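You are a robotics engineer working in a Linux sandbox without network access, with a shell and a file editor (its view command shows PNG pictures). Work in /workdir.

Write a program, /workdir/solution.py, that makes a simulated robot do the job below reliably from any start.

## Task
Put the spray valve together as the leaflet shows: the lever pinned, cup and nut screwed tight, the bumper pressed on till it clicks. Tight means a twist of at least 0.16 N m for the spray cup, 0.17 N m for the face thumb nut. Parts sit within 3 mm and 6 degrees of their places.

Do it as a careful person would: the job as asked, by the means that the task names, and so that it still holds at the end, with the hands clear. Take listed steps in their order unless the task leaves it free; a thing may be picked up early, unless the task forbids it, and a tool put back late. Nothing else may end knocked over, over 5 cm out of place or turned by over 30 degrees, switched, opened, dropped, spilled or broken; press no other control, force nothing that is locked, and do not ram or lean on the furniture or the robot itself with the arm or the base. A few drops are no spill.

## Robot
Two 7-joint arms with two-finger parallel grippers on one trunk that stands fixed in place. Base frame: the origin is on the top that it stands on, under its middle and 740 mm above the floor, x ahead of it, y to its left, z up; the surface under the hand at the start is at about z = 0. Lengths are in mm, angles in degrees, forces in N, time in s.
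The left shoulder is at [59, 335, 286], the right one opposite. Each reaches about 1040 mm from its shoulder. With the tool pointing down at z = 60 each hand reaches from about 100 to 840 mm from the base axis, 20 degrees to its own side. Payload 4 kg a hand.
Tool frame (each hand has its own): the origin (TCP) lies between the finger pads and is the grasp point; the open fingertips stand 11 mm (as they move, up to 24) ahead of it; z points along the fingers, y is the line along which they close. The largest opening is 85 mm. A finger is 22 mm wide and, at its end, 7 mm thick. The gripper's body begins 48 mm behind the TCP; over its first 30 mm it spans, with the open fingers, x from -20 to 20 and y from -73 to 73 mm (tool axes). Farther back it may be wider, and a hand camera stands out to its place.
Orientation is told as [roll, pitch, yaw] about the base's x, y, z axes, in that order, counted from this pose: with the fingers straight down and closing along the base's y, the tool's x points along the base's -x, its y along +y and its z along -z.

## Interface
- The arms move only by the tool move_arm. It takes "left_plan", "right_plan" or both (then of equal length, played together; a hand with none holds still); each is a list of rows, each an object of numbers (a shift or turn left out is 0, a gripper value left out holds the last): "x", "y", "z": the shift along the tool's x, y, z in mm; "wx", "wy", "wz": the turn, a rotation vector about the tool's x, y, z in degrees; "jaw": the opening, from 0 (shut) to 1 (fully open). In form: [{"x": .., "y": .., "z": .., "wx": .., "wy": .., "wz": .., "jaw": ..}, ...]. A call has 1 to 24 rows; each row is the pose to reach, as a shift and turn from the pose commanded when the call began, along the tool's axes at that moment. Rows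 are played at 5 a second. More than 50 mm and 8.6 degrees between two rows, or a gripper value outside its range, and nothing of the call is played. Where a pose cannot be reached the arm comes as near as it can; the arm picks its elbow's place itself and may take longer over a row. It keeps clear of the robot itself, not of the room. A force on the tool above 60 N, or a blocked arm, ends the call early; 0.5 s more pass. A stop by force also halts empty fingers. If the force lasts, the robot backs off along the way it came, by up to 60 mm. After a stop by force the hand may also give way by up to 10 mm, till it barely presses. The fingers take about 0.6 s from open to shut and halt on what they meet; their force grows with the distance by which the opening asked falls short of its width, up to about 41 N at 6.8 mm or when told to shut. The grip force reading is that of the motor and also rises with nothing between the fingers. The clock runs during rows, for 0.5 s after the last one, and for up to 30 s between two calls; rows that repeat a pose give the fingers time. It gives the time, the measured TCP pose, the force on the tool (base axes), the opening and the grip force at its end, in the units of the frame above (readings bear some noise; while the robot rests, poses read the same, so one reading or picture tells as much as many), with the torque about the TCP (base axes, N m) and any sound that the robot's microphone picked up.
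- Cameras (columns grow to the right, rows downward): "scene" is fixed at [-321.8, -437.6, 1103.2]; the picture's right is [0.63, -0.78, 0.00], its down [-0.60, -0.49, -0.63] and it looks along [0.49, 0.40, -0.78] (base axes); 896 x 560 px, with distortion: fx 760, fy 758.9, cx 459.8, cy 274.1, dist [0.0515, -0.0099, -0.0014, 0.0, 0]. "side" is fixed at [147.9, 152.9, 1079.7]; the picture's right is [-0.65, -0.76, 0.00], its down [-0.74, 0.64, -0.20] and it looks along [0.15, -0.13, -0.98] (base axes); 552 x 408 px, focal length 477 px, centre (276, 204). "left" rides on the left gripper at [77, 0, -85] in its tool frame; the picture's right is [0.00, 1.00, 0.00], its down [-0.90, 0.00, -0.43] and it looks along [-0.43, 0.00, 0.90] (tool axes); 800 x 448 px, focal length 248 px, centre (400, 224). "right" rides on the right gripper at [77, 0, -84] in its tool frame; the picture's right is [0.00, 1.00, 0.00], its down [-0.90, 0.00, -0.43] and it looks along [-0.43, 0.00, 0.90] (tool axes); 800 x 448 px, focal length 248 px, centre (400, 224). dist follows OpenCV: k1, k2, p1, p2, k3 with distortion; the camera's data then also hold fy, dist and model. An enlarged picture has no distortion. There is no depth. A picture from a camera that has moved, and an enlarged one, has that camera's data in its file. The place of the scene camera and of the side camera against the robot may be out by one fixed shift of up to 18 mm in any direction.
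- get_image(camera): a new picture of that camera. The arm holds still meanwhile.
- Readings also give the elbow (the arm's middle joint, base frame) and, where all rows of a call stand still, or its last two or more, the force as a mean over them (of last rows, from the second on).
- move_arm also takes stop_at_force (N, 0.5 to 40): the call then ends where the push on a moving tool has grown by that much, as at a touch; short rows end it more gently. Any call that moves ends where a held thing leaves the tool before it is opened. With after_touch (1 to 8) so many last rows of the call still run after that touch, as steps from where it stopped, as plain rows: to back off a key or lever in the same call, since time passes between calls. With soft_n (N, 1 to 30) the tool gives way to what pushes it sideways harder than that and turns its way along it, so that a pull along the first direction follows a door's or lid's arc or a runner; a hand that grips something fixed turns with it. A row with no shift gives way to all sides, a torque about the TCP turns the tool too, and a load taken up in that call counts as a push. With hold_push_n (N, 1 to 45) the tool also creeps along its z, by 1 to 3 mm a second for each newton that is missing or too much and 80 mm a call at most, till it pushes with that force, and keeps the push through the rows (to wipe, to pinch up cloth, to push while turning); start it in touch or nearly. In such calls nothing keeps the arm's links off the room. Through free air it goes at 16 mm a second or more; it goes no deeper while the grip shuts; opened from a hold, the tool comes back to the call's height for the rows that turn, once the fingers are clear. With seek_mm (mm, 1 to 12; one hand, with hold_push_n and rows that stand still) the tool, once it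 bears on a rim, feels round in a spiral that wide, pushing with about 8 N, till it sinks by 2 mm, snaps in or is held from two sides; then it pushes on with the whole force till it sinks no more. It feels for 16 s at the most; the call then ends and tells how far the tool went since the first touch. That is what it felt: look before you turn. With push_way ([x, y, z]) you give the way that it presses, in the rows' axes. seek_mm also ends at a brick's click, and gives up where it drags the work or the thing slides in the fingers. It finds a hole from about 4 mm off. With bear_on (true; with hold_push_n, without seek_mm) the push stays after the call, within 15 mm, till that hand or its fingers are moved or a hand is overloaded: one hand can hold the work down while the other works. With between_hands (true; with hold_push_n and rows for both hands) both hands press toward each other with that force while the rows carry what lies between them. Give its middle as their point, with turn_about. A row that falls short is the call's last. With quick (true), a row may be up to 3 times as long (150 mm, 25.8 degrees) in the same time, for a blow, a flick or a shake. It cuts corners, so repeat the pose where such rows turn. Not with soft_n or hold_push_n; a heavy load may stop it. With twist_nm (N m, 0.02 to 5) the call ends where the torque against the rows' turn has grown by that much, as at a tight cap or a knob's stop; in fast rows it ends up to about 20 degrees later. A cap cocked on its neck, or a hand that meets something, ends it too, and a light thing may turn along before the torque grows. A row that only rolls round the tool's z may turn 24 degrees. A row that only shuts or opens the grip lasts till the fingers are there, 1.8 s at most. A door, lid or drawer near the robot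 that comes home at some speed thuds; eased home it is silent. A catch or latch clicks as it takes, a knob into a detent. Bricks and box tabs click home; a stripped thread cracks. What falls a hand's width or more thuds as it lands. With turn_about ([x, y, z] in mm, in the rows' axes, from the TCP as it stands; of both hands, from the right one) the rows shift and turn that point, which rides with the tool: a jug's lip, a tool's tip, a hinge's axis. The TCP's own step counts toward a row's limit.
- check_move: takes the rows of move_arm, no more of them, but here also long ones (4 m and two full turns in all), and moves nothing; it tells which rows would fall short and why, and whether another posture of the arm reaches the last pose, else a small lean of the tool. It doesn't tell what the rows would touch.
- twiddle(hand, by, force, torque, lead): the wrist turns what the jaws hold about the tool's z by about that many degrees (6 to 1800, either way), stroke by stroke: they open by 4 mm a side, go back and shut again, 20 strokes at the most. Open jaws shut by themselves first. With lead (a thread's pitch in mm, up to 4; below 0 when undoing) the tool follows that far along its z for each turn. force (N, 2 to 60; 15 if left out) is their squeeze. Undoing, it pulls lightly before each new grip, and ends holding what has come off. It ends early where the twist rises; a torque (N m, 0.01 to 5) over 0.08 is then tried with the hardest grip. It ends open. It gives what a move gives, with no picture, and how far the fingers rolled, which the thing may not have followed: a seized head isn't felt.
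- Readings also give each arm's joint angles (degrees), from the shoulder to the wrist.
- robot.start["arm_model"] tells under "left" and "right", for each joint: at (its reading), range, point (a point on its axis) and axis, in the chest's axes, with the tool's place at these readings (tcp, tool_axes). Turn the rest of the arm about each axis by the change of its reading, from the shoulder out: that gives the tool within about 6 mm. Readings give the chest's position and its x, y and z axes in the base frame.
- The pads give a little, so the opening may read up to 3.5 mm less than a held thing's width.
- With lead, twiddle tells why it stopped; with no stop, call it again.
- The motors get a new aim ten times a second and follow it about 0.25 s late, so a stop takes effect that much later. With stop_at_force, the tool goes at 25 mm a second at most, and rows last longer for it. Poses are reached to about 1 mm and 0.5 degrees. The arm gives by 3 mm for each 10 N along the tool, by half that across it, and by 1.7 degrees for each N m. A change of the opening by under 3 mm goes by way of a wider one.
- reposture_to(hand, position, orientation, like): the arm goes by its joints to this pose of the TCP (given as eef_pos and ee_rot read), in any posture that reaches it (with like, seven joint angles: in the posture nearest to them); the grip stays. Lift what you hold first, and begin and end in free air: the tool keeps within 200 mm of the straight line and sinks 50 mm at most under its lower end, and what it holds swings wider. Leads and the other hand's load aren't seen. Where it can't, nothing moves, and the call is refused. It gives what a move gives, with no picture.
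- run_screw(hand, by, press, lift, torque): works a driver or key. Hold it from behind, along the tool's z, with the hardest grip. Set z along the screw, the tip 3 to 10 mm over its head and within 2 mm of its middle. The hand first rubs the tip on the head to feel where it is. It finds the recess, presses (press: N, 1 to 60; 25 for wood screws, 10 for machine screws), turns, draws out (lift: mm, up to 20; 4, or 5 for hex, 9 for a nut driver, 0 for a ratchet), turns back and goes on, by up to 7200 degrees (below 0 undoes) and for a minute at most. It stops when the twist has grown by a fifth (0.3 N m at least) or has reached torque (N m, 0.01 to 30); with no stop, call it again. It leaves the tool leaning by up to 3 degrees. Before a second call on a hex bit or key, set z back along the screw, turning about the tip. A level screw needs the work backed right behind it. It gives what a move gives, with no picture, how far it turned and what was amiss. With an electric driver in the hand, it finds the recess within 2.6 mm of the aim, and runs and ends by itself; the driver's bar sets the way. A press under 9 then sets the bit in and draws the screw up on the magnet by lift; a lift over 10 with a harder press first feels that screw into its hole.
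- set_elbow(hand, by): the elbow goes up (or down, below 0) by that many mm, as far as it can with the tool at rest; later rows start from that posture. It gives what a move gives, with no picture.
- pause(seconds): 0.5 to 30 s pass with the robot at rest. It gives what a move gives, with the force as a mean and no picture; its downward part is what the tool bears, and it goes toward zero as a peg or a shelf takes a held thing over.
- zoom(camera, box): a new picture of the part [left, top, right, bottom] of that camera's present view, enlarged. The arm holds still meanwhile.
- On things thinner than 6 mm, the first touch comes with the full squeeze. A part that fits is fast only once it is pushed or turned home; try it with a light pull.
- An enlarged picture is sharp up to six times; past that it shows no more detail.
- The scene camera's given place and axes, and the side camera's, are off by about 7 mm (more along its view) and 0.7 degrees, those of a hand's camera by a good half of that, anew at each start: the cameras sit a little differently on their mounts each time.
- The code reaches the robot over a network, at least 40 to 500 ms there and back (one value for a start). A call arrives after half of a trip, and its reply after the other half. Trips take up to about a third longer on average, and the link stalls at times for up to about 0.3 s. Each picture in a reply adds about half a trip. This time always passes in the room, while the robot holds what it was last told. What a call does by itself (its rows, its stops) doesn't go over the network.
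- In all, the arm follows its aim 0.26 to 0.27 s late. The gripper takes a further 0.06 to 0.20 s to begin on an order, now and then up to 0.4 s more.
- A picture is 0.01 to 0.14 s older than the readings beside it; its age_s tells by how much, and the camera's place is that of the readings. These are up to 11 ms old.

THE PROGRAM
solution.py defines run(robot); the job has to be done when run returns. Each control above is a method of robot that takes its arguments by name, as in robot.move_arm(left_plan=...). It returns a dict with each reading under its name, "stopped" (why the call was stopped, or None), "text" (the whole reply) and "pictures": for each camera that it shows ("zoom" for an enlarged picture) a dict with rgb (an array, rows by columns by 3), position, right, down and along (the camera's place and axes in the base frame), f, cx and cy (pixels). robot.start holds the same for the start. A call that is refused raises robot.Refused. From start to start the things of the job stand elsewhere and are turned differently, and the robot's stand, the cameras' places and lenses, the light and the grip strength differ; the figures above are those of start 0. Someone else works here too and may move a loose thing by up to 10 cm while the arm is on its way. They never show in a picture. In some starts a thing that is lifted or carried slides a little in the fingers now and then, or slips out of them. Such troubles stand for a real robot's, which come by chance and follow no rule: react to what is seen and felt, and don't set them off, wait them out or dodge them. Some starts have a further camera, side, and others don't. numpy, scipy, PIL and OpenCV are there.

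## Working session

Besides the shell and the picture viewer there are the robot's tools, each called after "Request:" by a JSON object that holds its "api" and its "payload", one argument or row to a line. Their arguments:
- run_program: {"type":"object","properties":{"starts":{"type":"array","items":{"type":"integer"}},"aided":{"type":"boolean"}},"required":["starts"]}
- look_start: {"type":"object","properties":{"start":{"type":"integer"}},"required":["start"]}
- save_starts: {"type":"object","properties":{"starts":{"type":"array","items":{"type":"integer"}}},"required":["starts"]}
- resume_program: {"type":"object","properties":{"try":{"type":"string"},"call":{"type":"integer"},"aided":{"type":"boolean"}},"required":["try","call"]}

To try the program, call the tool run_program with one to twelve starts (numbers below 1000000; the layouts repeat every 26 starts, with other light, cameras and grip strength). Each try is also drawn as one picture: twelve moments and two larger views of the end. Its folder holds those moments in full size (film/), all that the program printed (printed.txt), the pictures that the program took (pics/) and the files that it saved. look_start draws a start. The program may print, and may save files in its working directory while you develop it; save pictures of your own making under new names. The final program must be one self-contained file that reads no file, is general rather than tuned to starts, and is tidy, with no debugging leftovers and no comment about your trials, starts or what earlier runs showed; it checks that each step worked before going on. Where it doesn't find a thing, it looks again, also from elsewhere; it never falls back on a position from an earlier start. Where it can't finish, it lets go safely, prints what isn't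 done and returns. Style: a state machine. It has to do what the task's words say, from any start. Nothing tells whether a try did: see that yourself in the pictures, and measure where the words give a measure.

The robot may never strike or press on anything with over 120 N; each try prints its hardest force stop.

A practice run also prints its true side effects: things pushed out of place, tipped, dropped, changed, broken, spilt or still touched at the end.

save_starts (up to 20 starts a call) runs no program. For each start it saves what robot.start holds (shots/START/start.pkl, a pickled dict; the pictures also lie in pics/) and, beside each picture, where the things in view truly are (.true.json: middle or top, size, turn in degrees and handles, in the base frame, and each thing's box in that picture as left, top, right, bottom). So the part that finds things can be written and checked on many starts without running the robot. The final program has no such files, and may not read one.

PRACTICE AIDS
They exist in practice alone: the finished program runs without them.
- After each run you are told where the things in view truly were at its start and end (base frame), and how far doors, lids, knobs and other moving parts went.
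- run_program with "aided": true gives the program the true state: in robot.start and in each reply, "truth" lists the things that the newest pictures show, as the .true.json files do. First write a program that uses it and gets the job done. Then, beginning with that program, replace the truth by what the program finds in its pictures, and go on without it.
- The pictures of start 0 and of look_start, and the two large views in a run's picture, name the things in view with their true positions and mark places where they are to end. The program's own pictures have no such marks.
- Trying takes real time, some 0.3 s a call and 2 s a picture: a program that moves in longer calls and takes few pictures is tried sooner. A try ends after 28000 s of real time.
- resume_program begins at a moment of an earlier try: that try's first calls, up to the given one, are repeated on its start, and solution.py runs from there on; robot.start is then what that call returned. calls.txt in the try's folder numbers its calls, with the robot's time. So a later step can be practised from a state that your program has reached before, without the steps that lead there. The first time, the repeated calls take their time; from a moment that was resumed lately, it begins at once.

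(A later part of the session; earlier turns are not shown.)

```bash
cd /workdir; wc -l src/*; cat tools/mk.sh; cat src/n_job.py
```

```text
   126 src/a_geometry.py
    78 src/b_kinematics.py
    92 src/c_camera.py
   101 src/d_room.py
   331 src/e_hand.py
   144 src/f_shapes.py
   183 src/g_fitting.py
    99 src/h_parts.py
   178 src/i_finding.py
    83 src/j_grips.py
   182 src/k_bench.py
   124 src/l_fetching.py
    66 src/m_places.py
   437 src/n_job.py
  2224 total
#!/bin/bash
# usage: [EXP=file] mk.sh [stop expression] [resume pickle] [state] -> solution.py made of src + dev
cd /workdir; cat src/[a-z]_*.py tools/dev.py $EXP > solution.py; python -m py_compile solution.py
python -c "import json,sys; a=sys.argv[1:]+['']*3; json.dump({'stop':a[0],'resume':a[1] and '/workdir/'+a[1],'state':a[2]},open('/workdir/tmp/conf.json','w'))" "$@"


# ----------------------------------------------------------------- the job

# The parts in the leaflet's order: the state that puts each on, and the one that finishes and checks it.
ORDER = {RING: ("thread_ring", "centre_ring"), CARTRIDGE: ("insert_cartridge", "push_home"), PIN: ("pin_lever", "push_home"),
         LEVER: ("pin_lever", "hang_lever"), STRAINER: ("drop_in", "check_seat"), RESTRICTOR: ("drop_in", "check_seat"),
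         CUP: ("start_thread", "tighten"), GASKET: ("drop_in", "check_seat"), FACE: ("drop_in", "check_seat"),
         NUT: ("start_thread", "tighten"), BUMPER: ("press_on", "check_seat")}
TRIES = 7


class Job:
    """A state machine: each state is a method that gives the name of the next."""

    def __init__(self, robot):
        self.link, self.room = Link(robot), Room()
        self.hands = [Hand(self.link, self.room, side) for side in ("left", "right")]
        self.hands[0].other, self.hands[1].other = self.hands[::-1]
        self.bench = Bench(self.room, self.hands)
        self.fetcher = Fetcher(self.bench)
        self.part, self.done, self.troubles = BODY, set(), collections.Counter()
        self.worker, self.holder = self.hands[0], None

    def run(self, state="calibrate"):
        while state != "end":
            try:
                state = self.enter(state)
            except (Trouble, self.link.robot.Refused) as trouble:
                print("In %s: %s" % (state, trouble))
                self.troubles[self.part] += 1
                state = "end" if state == "give_up" else "recover" if self.troubles[self.part] < TRIES else "give_up"

    def enter(self, state):
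        return getattr(self, state)()

    # -- getting ready

    def calibrate(self):
        """Find how the hands' cameras sit, by the look of their own fingers."""
        self.room.things["unknown"] = [block(np.eye(4), [200, -900, 0], [900, 900, 270])]
        for hand in self.hands:
            best = 0.0
            for rise in (60.0, 60.0, 0.0):
                correction, support = mount_error(hand.zoom([215, 240, 585, 447]))
                if support > best:
                    best, hand.correction = support, correction
                if best > 0.8:
                    break
                hand.line(raised(hand.goal, rise) @ turn(Z, 20.0))
        return "survey"

    def survey(self):
        self.bench.survey((BODY, *LOOSE) if self.part is BODY else (BODY, self.part, LEVER if self.part is PIN else BODY))
        if BODY not in self.bench.places:
            raise Trouble("the valve body has not been found")
        if self.room.things.pop("unknown", None):
            for part, T in self.bench.places.items():
                self.bench.note_cradle(part, T)
        return "choose"

    def choose(self):
        self.part = next((part for part in (BODY, *ORDER) if part not in self.done), None)
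        if self.part is None:
            return "finish"
        return "stand_body" if self.part is BODY else ORDER[self.part][self.part in self.bench.fitted]

    def way_to_stand(self):
        """The body's way to a pose on the bare table at which the hands can do all their work."""
        body, loose = self.bench.body, [part.name for part in LOOSE]
        fixed = self.room.solids(("table", BODY.name, *loose))
        spots = [body[:2, 3], *itertools.product(range(220, 441, 20), range(-200, 261, 20))]
        stands = [body] + [shift(*spot) @ turn(Z, yaw) for spot in spots for yaw in (0, -20, 20)]

        def rooms(poses):
            plates = np.array([carry(T, PLATE) for T in poses])
            return clearance(plates, fixed), np.array([clearance(plates, self.room.things.get(name, []), 45.0) for name in loose])

        room, gaps = rooms(stands)
        penalties = np.array([0.2 * norm(T[:2, 3] - [330.0, 60.0]) + abs(bearing(T[:3, 0])) for T in stands])
        penalties += 2.0 * (45.0 - np.maximum(gaps, 8.0)).sum(0)
        order = np.argsort(penalties + 200.0 * (gaps < 8.0).sum(0) + [0.15 * apart(T, body)[0] for T in stands])
        left, right = self.hands
        needs = ((LEVER, LEVER_GRIPS[0], right), (PIN, PIN_GRIPS[0][1], left), (CARTRIDGE, CARTRIDGE_GRIPS[0][1], left), (RING, RING_GRIP, left))
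        choices = []
        for k in [k for k in (0, 1, 2, 3, *order) if room[k] >= 8.0]:
            cost = penalties[k]
            for part, grip, hand in needs:
                if cost < np.inf:
                    cost += self.fetcher.best_way(hand, part, fitting_ways(part, stands[k], grip))[0]
            for penalty, way in dragging_ways(body, stands[k]) if cost < np.inf else ():
                room_along, gaps_along = rooms([body, *way])
                if room_along.min() >= min(4.0, room[0] - 1.0):
                    choices.append((cost + penalty + 200.0 * np.sum(gaps_along.min(1) < 8.0) * bool(way), way))
            if len(choices) >= 50:
                break
        if not choices:
            raise Trouble("there is no place to work on the valve body")
        return min(choices, key=lambda row: row[0])[1]

    def clear_way(self, way):
        plates = np.array([carry(T, PLATE) for T in way])
        self.room.things["stand"] = [block(T, [-100, -85, 0], [100, 85, 18]) for T in way[::-3]]
        try:
            for part in [part for part in LOOSE if part in self.bench.places]:
                if clearance(plates, self.room.things[part.name]).min() < 8.0:
                    self.fetcher.set_aside(part)
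        finally:
            del self.room.things["stand"]

    def drag_body(self, way):
        """The body is too heavy to carry, so the hand bears only most of its weight."""
        hand = self.worker = self.fetcher.take(BODY, lambda grip: [[T @ grip for T in way[::-3][::-1]]], self.hands)
        pull = dict(hold_push_n=min(20.0, 0.8 * hand.read("grasp_force")), push_way=[0.0, 0.0, -1.0])
        hand.play([hand.goal] * 3 + [placed(T @ inverse(hand.held), [*(T @ inverse(hand.held))[:2, 3], hand.goal[2, 3]]) for T in way], **pull)
        place = hand.pose @ hand.held
        hand.way_out = [placed(hand.goal, [*hand.goal[:2, 3], hand.way_out[0][2, 3]])]
        hand.release(WIDTHS[BODY] + 25.0)
        self.bench.note(BODY, shift(*place[:2, 3]) @ turn(Z, bearing(place[:3, 0])))
        hand.withdraw()
        self.bench.sight_loose(BODY, hand.look_twice(carry(self.bench.body, BODY.skin), hand.goal, hand.aside(hand.goal)))

    def stand_body(self):
        """Stand the body where both hands get at it, its hinge away from the robot."""
        for _ in range(9):
            way = self.way_to_stand()
            if not way:
                self.done.add(BODY)
                return "choose"
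            self.clear_way(way)
            self.drag_body(way[:16])
        raise Trouble("the valve body does not come to its stand")

    # -- what the steps share

    def bring(self, part, hands=None):
        """Fetch a part; the hand that holds it, and its way onto the body."""
        hand = self.worker = self.fetcher.fetch(part, functools.partial(fitting_ways, part, self.bench.body), hands or self.hands)
        return hand, self.way(hand)

    def way(self, hand):
        way = self.fetcher.best_way(hand, hand.part, fitting_ways(hand.part, self.bench.body, inverse(hand.held)))[1]
        if way is None:
            raise Trouble("the %s has come to lie badly in the fingers" % hand.part.name)
        return way

    def valve_top(self):
        if CUP in self.bench.fitted:
            return carry(self.bench.body @ HOMES[CUP], CUP.skin)
        return carry(self.bench.body, HEAD.skin[HEAD.skin[:, 2] > 112.0])

    def measure(self, hand):
        """Look at the valve and at the part in the fingers."""
        self.bench.sight_valve([hand.look(self.valve_top())])
        self.bench.sight_held(hand, [hand.look(carry(hand.pose, hand.load))])

    def offset(self, part, T):
        """Where a part at T is, seen from its home on the body."""
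        return (inverse(self.bench.body @ HOMES[part]) @ T)[:3, 3]

    def let_go(self, hand, gap):
        part = hand.part
        hand.release(WIDTHS[part] + gap)
        self.bench.note_fitted(part, HOMES[part])

    def sight_fitted(self, part, views, spans, start=np.eye(4)):
        """The pose of a part on the body; if it is not seen there, it has to be fetched anew."""
        home = self.bench.body @ HOMES[part]
        try:
            return self.bench.sight(part, home @ start, views, spans, placed(home, part.centre(home)), self.bench.scenery(part))
        except Trouble:
            del self.bench.fitted[part]
            raise

    # -- the ring

    def thread_ring(self):
        hand, way = self.bring(RING)
        hand.other.make_way()
        hand.travel(way[0])
        self.measure(hand)
        way = self.way(hand)
        hand.way_out = way[:1]
        hand.line(way[0], 10.0)
        hand.trim(way[0], Z, 0.6)
        error = shift(*(hand.goal - way[0])[:3, 3] * [1, 1, 0])
        path = [error @ P for A, B in zip(way, way[1:]) for P in blend(A, B, 8.0, 5.0)]
        if hand.play(path, stop_at_force=5.0)["stopped"]:
            hand.way_out = [T for T in way[::-1] if (T @ hand.held)[2, 3] > (hand.pose @ hand.held)[2, 3]]
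            raise Trouble("the ring has caught on the body")
        hand.way_out = way[::-1]
        hand.trim(way[-1], Z)
        hand.slide(-14.0 * Z, 2.0, stop_at_force=2.5)
        hand.slide(Z)
        hand.way_out = [hand.goal @ shift(z=-25.0), hand.goal @ shift(y=40.0 * np.sign(inverse(hand.held)[1, 3]), z=-105.0)]
        self.let_go(hand, 5.5)
        hand.withdraw()
        return "centre_ring"

    def centre_ring(self):
        hand = self.worker
        ring = carry(self.bench.body @ HOMES[RING], RING.skin)
        seen = self.sight_fitted(RING, [hand.look(ring, 15.0)], [8, 8, 0, 0, 0, 0])
        print("RING OFFSET", self.offset(RING, seen))
        self.done.add(RING)
        return "choose"

    # -- the cartridge, the lever and its pin

    def slide_in(self, hand, outside, inside):
        """Put the held part into its hole, from one distance to its home to another."""
        part, home = hand.part, self.bench.body @ HOMES[hand.part]

        def at(gap):
            return home @ shift(x=-gap) @ inverse(hand.held)

        hand.way_out = [at(outside + 4.0), *hand.way_out]
        hand.approach(at(outside), 6.0, 3.0)
        hand.trim(at(outside), home[:3, 0], 0.3)
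        hand.slide((outside - inside) * home[:3, 0], 1.5, stop_at_force=3.0)
        for seek in ({}, dict(seek_mm=3.0), dict(seek_mm=4.0), None):
            if self.offset(part, hand.pose @ hand.held)[0] > -inside - 3.5:
                return
            if seek is not None:
                hand.press(home[:3, 0], 5.0, **seek)
        raise Trouble("the %s does not go into its hole" % part.name)

    def back_off(self, hand):
        """Let go of a part that is in its hole, and go behind it."""
        part = hand.part
        hand.way_out = [pushing(part, self.bench.body, PUSHERS[part][1])]
        self.let_go(hand, 9.0)
        hand.slide(-30.0 * (self.bench.body @ HOMES[part])[:3, 0], 10.0)
        hand.withdraw()

    def insert_cartridge(self):
        hand, way = self.bring(CARTRIDGE)
        hand.other.make_way()
        hand.travel(way[0])
        self.measure(hand)
        hand.way_out = way[:1]
        self.slide_in(hand, 25.0, 3.0)
        self.back_off(hand)
        return "push_home"

    def pin_lever(self):
        bench = self.bench
        if LEVER not in bench.places and not any(hand.part is LEVER for hand in self.hands):
            raise Trouble("the lever has not been found")
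        holder = next((hand for hand in self.hands if hand.part is LEVER), None) or self.hands[int(bench.places[LEVER][2, 2] > 0)]
        self.bring(LEVER, [holder])
        setter, _ = self.bring(PIN, [holder.other])
        setter.make_way()
        for hand in (holder, setter):
            hand.travel(self.way(hand)[0])
        setter.way_out, holder.way_out = [setter.goal, raised(setter.goal, 70.0)], [holder.goal]

        def lever_at(gap):
            return bench.body @ lever_pose(gap, LEVER_SWING) @ inverse(holder.held)

        holder.approach(lever_at(21.0))
        hinge = carry(bench.body, [HINGE, HINGE + 21.0 * X])
        bench.sight_valve([hand.look(self.valve_top()) for hand in self.hands])
        bench.sight_held(holder, [hand.look(hinge, 22.0) for hand in self.hands])
        holder.line(lever_at(19.0), 5.0)
        holder.trim(lever_at(19.0), bench.body[:3, 0])
        holder.approach(shift(*-19.0 * bench.body[:3, 0]) @ holder.goal, 1.5, 3.0)
        holder.trim(lever_at(0.0), within=0.25)
        setter.approach(bench.body @ HOMES[PIN] @ shift(x=-38.0) @ inverse(setter.held), 10.0, 4.0)
        bench.sight_held(setter, [hand.look(carry(setter.pose, setter.load)) for hand in self.hands])
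        self.slide_in(setter, 33.0, 10.0)
        holder.part, self.holder = None, holder
        holder.way_out = [holder.goal @ shift(z=-60.0)]
        bench.note_fitted(LEVER, HOMES[LEVER])
        self.back_off(setter)
        return "push_home"

    def push_home(self):
        """Push the cartridge or the pin in with the shut fingers."""
        hand, part, body = self.worker, self.part, self.bench.body
        home, waiting = body @ HOMES[part], pushing(part, body, PUSHERS[part][1])
        if self.holder is None:
            hand.other.make_way()
        hand.travel(waiting, 0.0)
        for pushes in range(4):
            hand.way_out = [waiting, raised(waiting, 80.0)]
            view = hand.look(carry(home, part.skin), 14.0)
            gap = -self.offset(part, self.sight_fitted(part, [view], [7, 0.7, 0.7, 0, 0, 1], shift(x=-5.0)))[0]
            if pushes and gap < 1.5:
                hand.withdraw()
                self.done.add(part)
                return "choose"
            hand.approach(pushing(part, body, gap + 3.0), 6.0)
            hand.line(pushing(part, body, -3.0), 1.0, stop_at_force=3.0 + pushes)
            hand.press(home[:3, 0], 5.0 + pushes)
            hand.line(waiting, 10.0)
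        raise Trouble("the %s does not go home" % part.name)

    def hang_lever(self):
        """Let the pinned lever down gently."""
        hand, body = self.holder or self.worker, self.bench.body
        if self.holder:
            hand.other.make_way()
            hand.set_fingers(WIDTHS[LEVER] + 5.0)
            hand.play(hanging_way(body, hand.goal))
            hand.way_out, self.holder = [hand.goal @ shift(z=-70.0)], None
            hand.set_fingers(WIDTHS[LEVER] + 14.0)
            hand.withdraw()
            view = hand.look(carry(body @ HOMES[LEVER], LEVER.skin))
            seen = self.sight_fitted(LEVER, [view], [2, 2, 1, 0, 0, 5])
            print("LEVER OFFSET", self.offset(LEVER, seen), turn_vector(inverse(body @ HOMES[LEVER]) @ seen))
        self.done.add(LEVER)
        return "choose"

    # -- the parts that go on from above

    def lower_on(self):
        """Fetch the part and lower it onto the valve as far as it goes by itself."""
        part, (mouth, entered, seat) = self.part, HEIGHTS[self.part]
        hand, way = self.bring(part)
        hand.other.make_way()
        yaw = placed(way[0] @ hand.held, 0.0)
        hand.travel(shift(*-30.0 * heading(bearing(way[0][:3, 0]))) @ way[0])
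        self.measure(hand)

        def at(height):
            return placed(yaw, self.bench.body[:3, 3] + height * Z) @ inverse(hand.held)

        hand.way_out = [at(max(mouth, 214.0 * (CUP in self.bench.fitted)) + 45.0)]
        hand.line(at(mouth + 35.0), 15.0)
        hand.approach(at(mouth + 3.5), 6.0, 3.0)
        hand.trim(at(mouth + 3.5), Z, 0.3)
        hand.slide((seat - mouth - 5.0) * Z, 1.5, stop_at_force=3.0)
        for _ in range(3):
            if (hand.pose @ hand.held)[2, 3] < entered:
                return hand
            hand.press(-Z, 6.0, seek_mm=3.0)
        raise Trouble("the %s does not go into its place" % part.name)

    def drop_in(self):
        hand = self.lower_on()
        self.let_go(hand, 9.0)
        hand.withdraw()
        return "check_seat"

    def press_on(self):
        hand = self.lower_on()
        for force in (26.0, 34.0):
            if "snap" in hand.slide(-14.0 * Z, 1.5, stop_at_force=force)["text"]:
                break
        self.let_go(hand, 14.0)
        hand.withdraw()
        return "check_seat"

    def start_thread(self):
        """Turn the part onto its thread under a light push, without letting go."""
        hand = self.lower_on()
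        axis, start = shift(*self.bench.body[:3, 3]), hand.goal
        hand.play([about(axis, turn(Z, -by)) @ start for by in np.linspace(0.0, FIRST_TURN, 25)[1:]], hold_push_n=6.0, twist_nm=0.2)
        self.let_go(hand, 14.0)
        return "tighten"

    def over_valve(self, hand, part, height):
        """The tool upright over the valve, its fingertips at a height, turned as it is now if that will do."""
        tips = self.bench.body[:3, 3] + height * Z
        tools = [reaching(pointing(bearing(hand.pose[:3, 0]) + by), tip(part), tips) for by in range(0, 360, 30)]
        way = self.fetcher.best_way(hand, part, [[tool] for tool in tools])[1]
        if way is None:
            raise Trouble("the %s hand cannot get over the valve" % hand.side)
        return way[0]

    def tighten(self):
        hand, part = self.worker, self.part
        height = HEIGHTS[part][2] + TIP_HEIGHTS[part][0] + 3.0
        if not hand.way_out:
            hand.other.make_way()
            hand.travel(self.over_valve(hand, part, 245.0), WIDTHS[part] + 14.0)
            self.bench.sight_valve([hand.look(self.valve_top())])
            hand.way_out = [hand.goal]
        for _ in range(6):
            tool = reaching(pointing(bearing(hand.pose[:3, 0])), tip(part), self.bench.body[:3, 3] + height * Z)
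            hand.approach(tool, 6.0)
            hand.trim(tool, within=0.4)
            reply = hand.work("twiddle", by=1440, lead=PITCHES[part], torque=TWIST)
            hand.way_out = [raised(hand.goal, 55.0)]
            hand.set_fingers(WIDTHS[part] + 14.0)
            if "torque asked" in (reply["stopped"] or ""):
                hand.withdraw()
                return "check_seat"
        raise Trouble("the %s does not get tight" % part.name)

    def check_seat(self):
        hand, part = self.worker, self.part
        hand.other.make_way()
        above = self.over_valve(hand, part, max(HEIGHTS[part][2] + part.high[2], HEIGHTS[part][0]) + 40.0)
        points = np.vstack([carry(self.bench.body @ HOMES[part], part.skin), self.valve_top()[self.valve_top()[:, 2] > 160.0]])
        views = hand.look_twice(points, above, hand.aside(above))
        self.bench.sight_valve(views, 2.0)
        seen = self.sight_fitted(part, views, [1, 1, 4, 0, 0, 0], shift(z=1.0))
        print("SEAT OFFSET", self.offset(part, seen))
        self.done.add(part)
        return "choose"

    # -- ending, and starting anew

    def clear_hands(self):
        if self.holder:
            self.holder.release(WIDTHS[LEVER] + 14.0)
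            self.holder = None
        for hand in (self.worker, self.worker.other):
            if hand.part in (BODY, None) and hand.read("grasp_force") > 5.0:
                hand.release(hand.opening + 14.0)
            hand.withdraw()
        for hand in (self.worker, self.worker.other):
            hand.make_way()

    def recover(self):
        self.clear_hands()
        return "survey"

    def finish(self):
        self.clear_hands()
        print("The spray valve is put together.")
        return "end"

    def give_up(self):
        print("Not done: " + ", ".join(part.name for part in ORDER if part not in self.done))
        self.clear_hands()
        for hand in self.hands:
            if hand.part:
                self.fetcher.put_down(hand)
                hand.make_way()
        return "end"


def run(robot):
    Job(robot).run()
```

```bash
cd /workdir; cat src/e_hand.py
```

```text
# ------------------------------------------------------------------- hands

GIVE = 0.3  # mm by which the arm yields for each N


class Trouble(Exception):
    """A step did not go as planned."""


class Link:
    """The line to the robot; it keeps the newest readings."""

    def __init__(self, robot):
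        self.robot = robot
        self.readings = dict(robot.start)

    def call(self, name, **arguments):
        reply = getattr(self.robot, name)(**arguments)
        if name != "check_move":
            self.readings.update(reply)
        return reply


class Hand:
    def __init__(self, link, room, side):
        self.link, self.room, self.side = link, room, side
        self.other = None
        self.part, self.held, self.width = None, np.eye(4), 0.0
        self.way_out = []
        start = link.robot.start
        self.linkage = Linkage(start["arm_model"][side], np.array(start["chest position"]), side)
        self.correction = np.eye(4)
        self.bias = np.zeros(3)
        self.aim = self.reading
        self.note_bias(View(start["pictures"][side]))
        self.park = placed(pointing(0.0), self.linkage.shoulder + [300.0, 160.0 * self.linkage.out, 90.0])

    def read(self, name):
        return self.link.readings[self.side + "_" + name]

    @property
    def reading(self):
        return from_reading(self.read("eef_pos"), self.read("ee_rot"))

    @property
    def pose(self):
        return shift(*self.bias) @ self.reading

    @property
    def joints(self):
        return np.array(self.read("joint angles"), float)

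    @property
    def opening(self):
        return float(self.read("gripper_width"))

    @property
    def load(self):
        """Points on what the hand holds, in the tool frame."""
        return carry(self.held, self.part.skin[::5]) if self.part else np.zeros((0, 3))

    def grip(self, part, held):
        """Shut the fingers on a part; held: its pose in the tool frame."""
        opening = self.opening
        self.set_fingers(WIDTHS[part] - 10.0)
        if abs(self.opening - WIDTHS[part]) > 3.5:
            self.set_fingers(opening)
            raise Trouble("the fingers did not get hold of the %s" % part.name)
        self.part, self.held, self.width = part, held, self.opening

    def check_hold(self, reply):
        for hand in (self.other, self):
            told = hand is self and "left the tool" in (reply["stopped"] or "")
            if hand.part and (told or hand.opening < hand.width - 4.0):
                name, hand.part = hand.part.name, None
                raise Trouble("the %s has left the fingers" % name)

    def note_bias(self, view):
        """A picture tells the tool's place more exactly than the pose reading does."""
        bias = (view.given @ inverse(MOUNT))[:3, 3] - self.reading[:3, 3]
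        if norm(bias) < 2.5:
            self.bias = bias

    # -- moving

    def rows(self, poses, opening=None):
        rows, last = [], np.zeros(3)
        for T in poses:
            step = inverse(self.aim) @ shift(*-self.bias) @ T
            vector = turn_vector(step)
            last = min((vector + 360.0 * k * unit(vector) for k in (-1, 0, 1)), key=lambda v: norm(v - last))
            row = dict(zip(("x", "y", "z", "wx", "wy", "wz"), map(float, [*step[:3, 3], *last])))
            if opening is not None:
                row["jaw"] = float(np.clip(opening / FULL_OPENING, 0.0, 1.0))
            rows.append(row)
        return rows

    @property
    def goal(self):
        """The pose that the hand was last told to take."""
        return shift(*self.bias) @ self.aim

    def play(self, poses, opening=None, **options):
        """Go through the poses; the reply of the last call, which may have been stopped."""
        for first in range(0, len(poses), 24):
            batch = poses[first:first + 24]
            reply = self.link.call("move_arm", **{self.side + "_plan": self.rows(batch, opening)}, **options)
            self.aim = shift(*-self.bias) @ batch[-1]
            distance, angle = apart(self.aim, self.reading)
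            ended = reply["stopped"] or distance > 12.0 or angle > 5.0
            force = np.array(self.read("contact_force"))
            if ended or distance > 2.5 and norm(force) < 2.5:
                self.aim = self.reading
            elif "hold_push_n" in options:
                way = self.reading[:3, :3] @ options.get("push_way", Z)
                self.aim = shift(*-GIVE * way * (force @ way)) @ self.reading
            self.check_hold(reply)
            if ended:
                break
        return reply

    def line(self, T, step=45.0, opening=None, **options):
        return self.play(blend(self.goal, T, step, min(8.0, step)), opening, **options)

    def slide(self, vector, step=45.0, opening=None, **options):
        return self.line(shift(*vector) @ self.goal, step, opening, **options)

    def set_fingers(self, opening, rows=1):
        return self.play([self.goal] * rows, opening)

    def approach(self, T, step=12.0, force=6.0):
        """Go straight to T, which should be free of all touch."""
        if self.line(T, step, stop_at_force=force)["stopped"] or apart(self.pose, T)[0] > 5.0:
            raise Trouble("the %s hand met something on its way" % self.side)

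    def trim(self, T, across=np.zeros(3), within=0.35):
        """Take out what is left of the error at T, all of it or that across a direction."""
        for _ in range(3):
            error = T[:3, 3] - self.pose[:3, 3]
            error -= across * (error @ across)
            if norm(error) <= within:
                break
            self.slide(0.8 * error)

    def press(self, way, force, **options):
        """Creep along a way (in the base frame) until the tool pushes with that force."""
        return self.play([self.goal] * 5, hold_push_n=force, push_way=[float(v) for v in way @ self.goal[:3, :3]], **options)

    def release(self, opening):
        self.part = None
        self.set_fingers(opening, 2)

    def withdraw(self):
        """Leave the work by the way that was noted for it."""
        while self.way_out:
            self.line(self.way_out.pop(0), 20.0, stop_at_force=8.0)

    def work(self, name, **arguments):
        """A control that moves the hand by itself."""
        reply = self.link.call(name, hand=self.side, **arguments)
        self.aim = self.reading
        self.check_hold(reply)
        return reply

    def solids(self, parked=False):
        """This arm and hand, as an obstacle to the other."""
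        T, joints = (self.park, self.linkage.solve(self.park, [15.0])[0]) if parked else (self.pose, self.joints)
        return [*(ball(centre, 62.0) for centre in self.linkage.balls(joints)), post(T, 55, -350, -165),
                block(T, [-55, -60, -170], [97, 60, -80]), block(T, [-20, -75, -80], [20, 75, -15]),
                block(T, [-11, -self.opening / 2 - 14, -15], [11, self.opening / 2 + 14, 24]),
                *(self.part.solids(T @ self.held) if self.part else ())]

    def room_along(self, poses, joints, skin, solids):
        """How much room the hand and the arm have at each of some poses."""
        arm = clearance(np.array([self.linkage.balls(q)[3:] for q in joints]), solids, 80.0) - 50.0
        return np.minimum(clearance(np.array([carry(T, skin) for T in poses]), solids), arm)

    def halts(self, T, joints):
        """Places to halt at near a pose: drawn back, raised, or upright high above it."""
        halts = []
        for back, up in ((50, 0), (110, 0), (0, 70), (40, 130), (0, max(300.0 - T[2, 3], 40.0)), (90, 220)):
            P = raised(T @ shift(z=-back), up)
            near = self.linkage.posture(P, joints)
            if near is not None and self.linkage.margin(near) > -5.0:
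                halts.append((P, near))
        away = (T[:3, 3] - self.linkage.shoulder) * [1, 1, 0]
        for reach, height in ((np.clip(norm(away), 300.0, 560.0), 320.0), (330.0, 420.0)):
            spot = self.linkage.shoulder * [1, 1, 0] + reach * unit(away) + height * Z
            near = self.linkage.solve(placed(DOWN, spot), [15.0])[0]
            near[6] = np.clip(joints[6], -160.0, 160.0)
            halts.append((placed(self.linkage.forward(near)[0], spot), near))
        return halts

    def route(self, T, barred):
        """The quickest clear way to T as a list of halts (pose and joints), or None."""
        goal = self.linkage.posture(T, self.joints)
        if goal is None:
            return None
        skin = np.vstack([hand_skin(self.opening)[::3], self.load])
        solids = self.room.solids() + self.other.solids()
        stops = [(self.pose, self.joints), (T, goal)]
        ends = list(zip([self.pose, T], self.room_along(*zip(*stops), skin, solids)))
        stops += self.halts(*stops[0]) + self.halts(*stops[1])
        stops.append((self.linkage.forward(self.linkage.rest)[0], self.linkage.rest))

        def clear(start, end):
            poses, joints = self.linkage.sweep(*start, *end)
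            places = np.array([P[:3, 3] for P in poses])
            bulge = np.linalg.norm(places - np.linspace(places[0], places[-1], len(poses)), axis=1).max()
            if bulge > 170.0 or places[:, 2].min() < places[[0, -1], 2].min() - 40.0:
                return False
            wanted = [min(28.0, *(room + 0.15 * np.dot(apart(P, E), [1, 2]) for E, room in ends)) - 2.0 for P in poses]
            return bool(np.all(self.room_along(poses, joints, skin, solids) >= wanted))

        postures = np.array([joints for _, joints in stops])
        lengths = np.abs(postures[:, None] - postures).max(2) + 22.0
        for start, end in barred:
            lengths[np.ix_(np.abs(postures - start).max(1) < 6.0, np.abs(postures - end).max(1) < 1.0)] = 0.0
        tried = set()
        while True:
            before = csgraph.dijkstra(lengths, indices=0, return_predecessors=True)[1]
            if before[1] < 0:
                return None
            path = [1]
            while path[0] != 0:
                path.insert(0, before[path[0]])
            for leg in zip(path, path[1:]):
                if leg not in tried and not clear(stops[leg[0]], stops[leg[1]]):
                    lengths[leg] = lengths[leg[::-1]] = 0.0
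                    break
                tried.add(leg)
            else:
                return [stops[i] for i in path[1:]]

    def drive(self, T, joints, halvings=2):
        """Go to T by the joints, in halves if the robot finds the move too wide; False if it will not."""
        position, orientation = to_reading(shift(*-self.bias) @ T)
        try:
            self.work("reposture_to", position=position, orientation=orientation, like=[float(q) for q in joints])
        except self.link.robot.Refused:
            halts = list(zip(*self.linkage.sweep(self.pose, self.joints, T, joints)))
            return halvings > 0 and all(self.drive(*halt, halvings - 1) for halt in (halts[len(halts) // 2], (T, joints)))
        distance, angle = apart(self.pose, T)
        if distance > 8.0 or angle > 4.0:
            raise Trouble("the %s arm was stopped on its way" % self.side)
        self.aim = shift(*-self.bias) @ T
        return True

    def travel(self, T, opening=None):
        """Go to T by a way that keeps clear of the room and of the other arm."""
        barred = []
        while len(barred) < 5:
            halts = [] if max(apart(self.pose, T)) < 2.0 else self.route(T, barred)
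            if halts is None:
                break
            for halt in halts:
                if not self.drive(*halt):
                    barred.append((self.joints, halt[1]))
                    break
            else:
                if opening is not None and abs(opening - self.opening) > 1.5:
                    self.set_fingers(opening)
                return
        raise Trouble("the %s hand finds no way to its goal" % self.side)

    def make_way(self):
        if apart(self.pose, self.park)[0] > 20.0:
            self.travel(self.park)

    def cost(self, poses, opening, solids, room=8.0, fingers=False):
        """The effort of going through some poses; infinite if the arm cannot, or if it or the hand has too little room."""
        postures = [self.linkage.posture(poses[0], self.joints)]
        for T in poses[1:]:
            if postures[-1] is not None:
                postures.append(self.linkage.posture(T, postures[-1]))
        if postures[-1] is None or np.abs(np.diff(postures, axis=0)).max(initial=0.0) > 100.0:
            return np.inf
        margin = self.linkage.margin(np.array(postures)).min()
        skin = hand_skin(opening)
        if margin < 2.0 or self.room_along(poses, postures, skin[fingers | (skin[:, 2] < -30.0)], solids).min() < room:
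            return np.inf
        return 0.15 * np.abs(postures[0] - self.joints).max() + 0.15 * max(0.0, 22.0 - margin) ** 2

    # -- looking

    def aside(self, T):
        """A pose near T from which the camera sees the same things at another angle."""
        solids = self.room.solids() + self.other.solids()
        for rise, way in itertools.product((35.0, 90.0), (180.0, 120.0, -120.0, 70.0, -70.0)):
            P = shift(*65.0 * heading(bearing(T[:3, 0]) + way) + rise * Z) @ T
            if self.cost([P], FULL_OPENING, solids, 15.0, fingers=True) < np.inf:
                return P
        return raised(T, 70.0)

    def zoom(self, box):
        """An enlarged picture of this hand's camera, taken at rest; a whole one without a box."""
        for _ in range(4):
            before = self.reading
            if box is None:
                picture = self.link.call("get_image", camera=self.side)["pictures"][self.side]
            else:
                picture = self.link.call("zoom", camera=self.side, box=[int(round(v)) for v in box])["pictures"]["zoom"]
            if np.dot(apart(before, self.reading), [1.0, 2.0]) < 0.6:
                break
        view = View(picture, self.correction)
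        self.note_bias(view)
        view.tool, view.opening = view.given @ inverse(MOUNT), self.opening
        return view

    def look(self, points, margin=6.0):
        """A picture enlarged to hold some points and a margin round them."""
        c = carry(inverse(self.pose @ MOUNT @ self.correction), points)
        depths, middle = np.maximum(c[:, 2:], 20.0), np.array([WIDTH, HEIGHT]) / 2
        low, high = (FOCAL * (c[:, :2] - margin) / depths).min(0), (FOCAL * (c[:, :2] + margin) / depths).max(0)
        half = middle * np.clip(((high - low) / 2 / middle).max(), 1 / 6, 1.0)
        centre = np.clip(middle + (low + high) / 2, half, 2 * middle - half)
        return self.zoom([*(centre - half), *(centre + half)])

    def look_twice(self, points, first, second, opening=None):
        """Pictures of some points from two poses."""
        views = []
        for T in (first, second):
            self.travel(T, opening)
            views.append(self.look(points, 10.0))
        return views

    def overlook(self):
        """A fine view of all that lies under the hand."""
        return mosaic(self.zoom(None), [self.zoom([u, v, u + 240, v + 135]) for u in (160, 400) for v in (0, 130)])
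```

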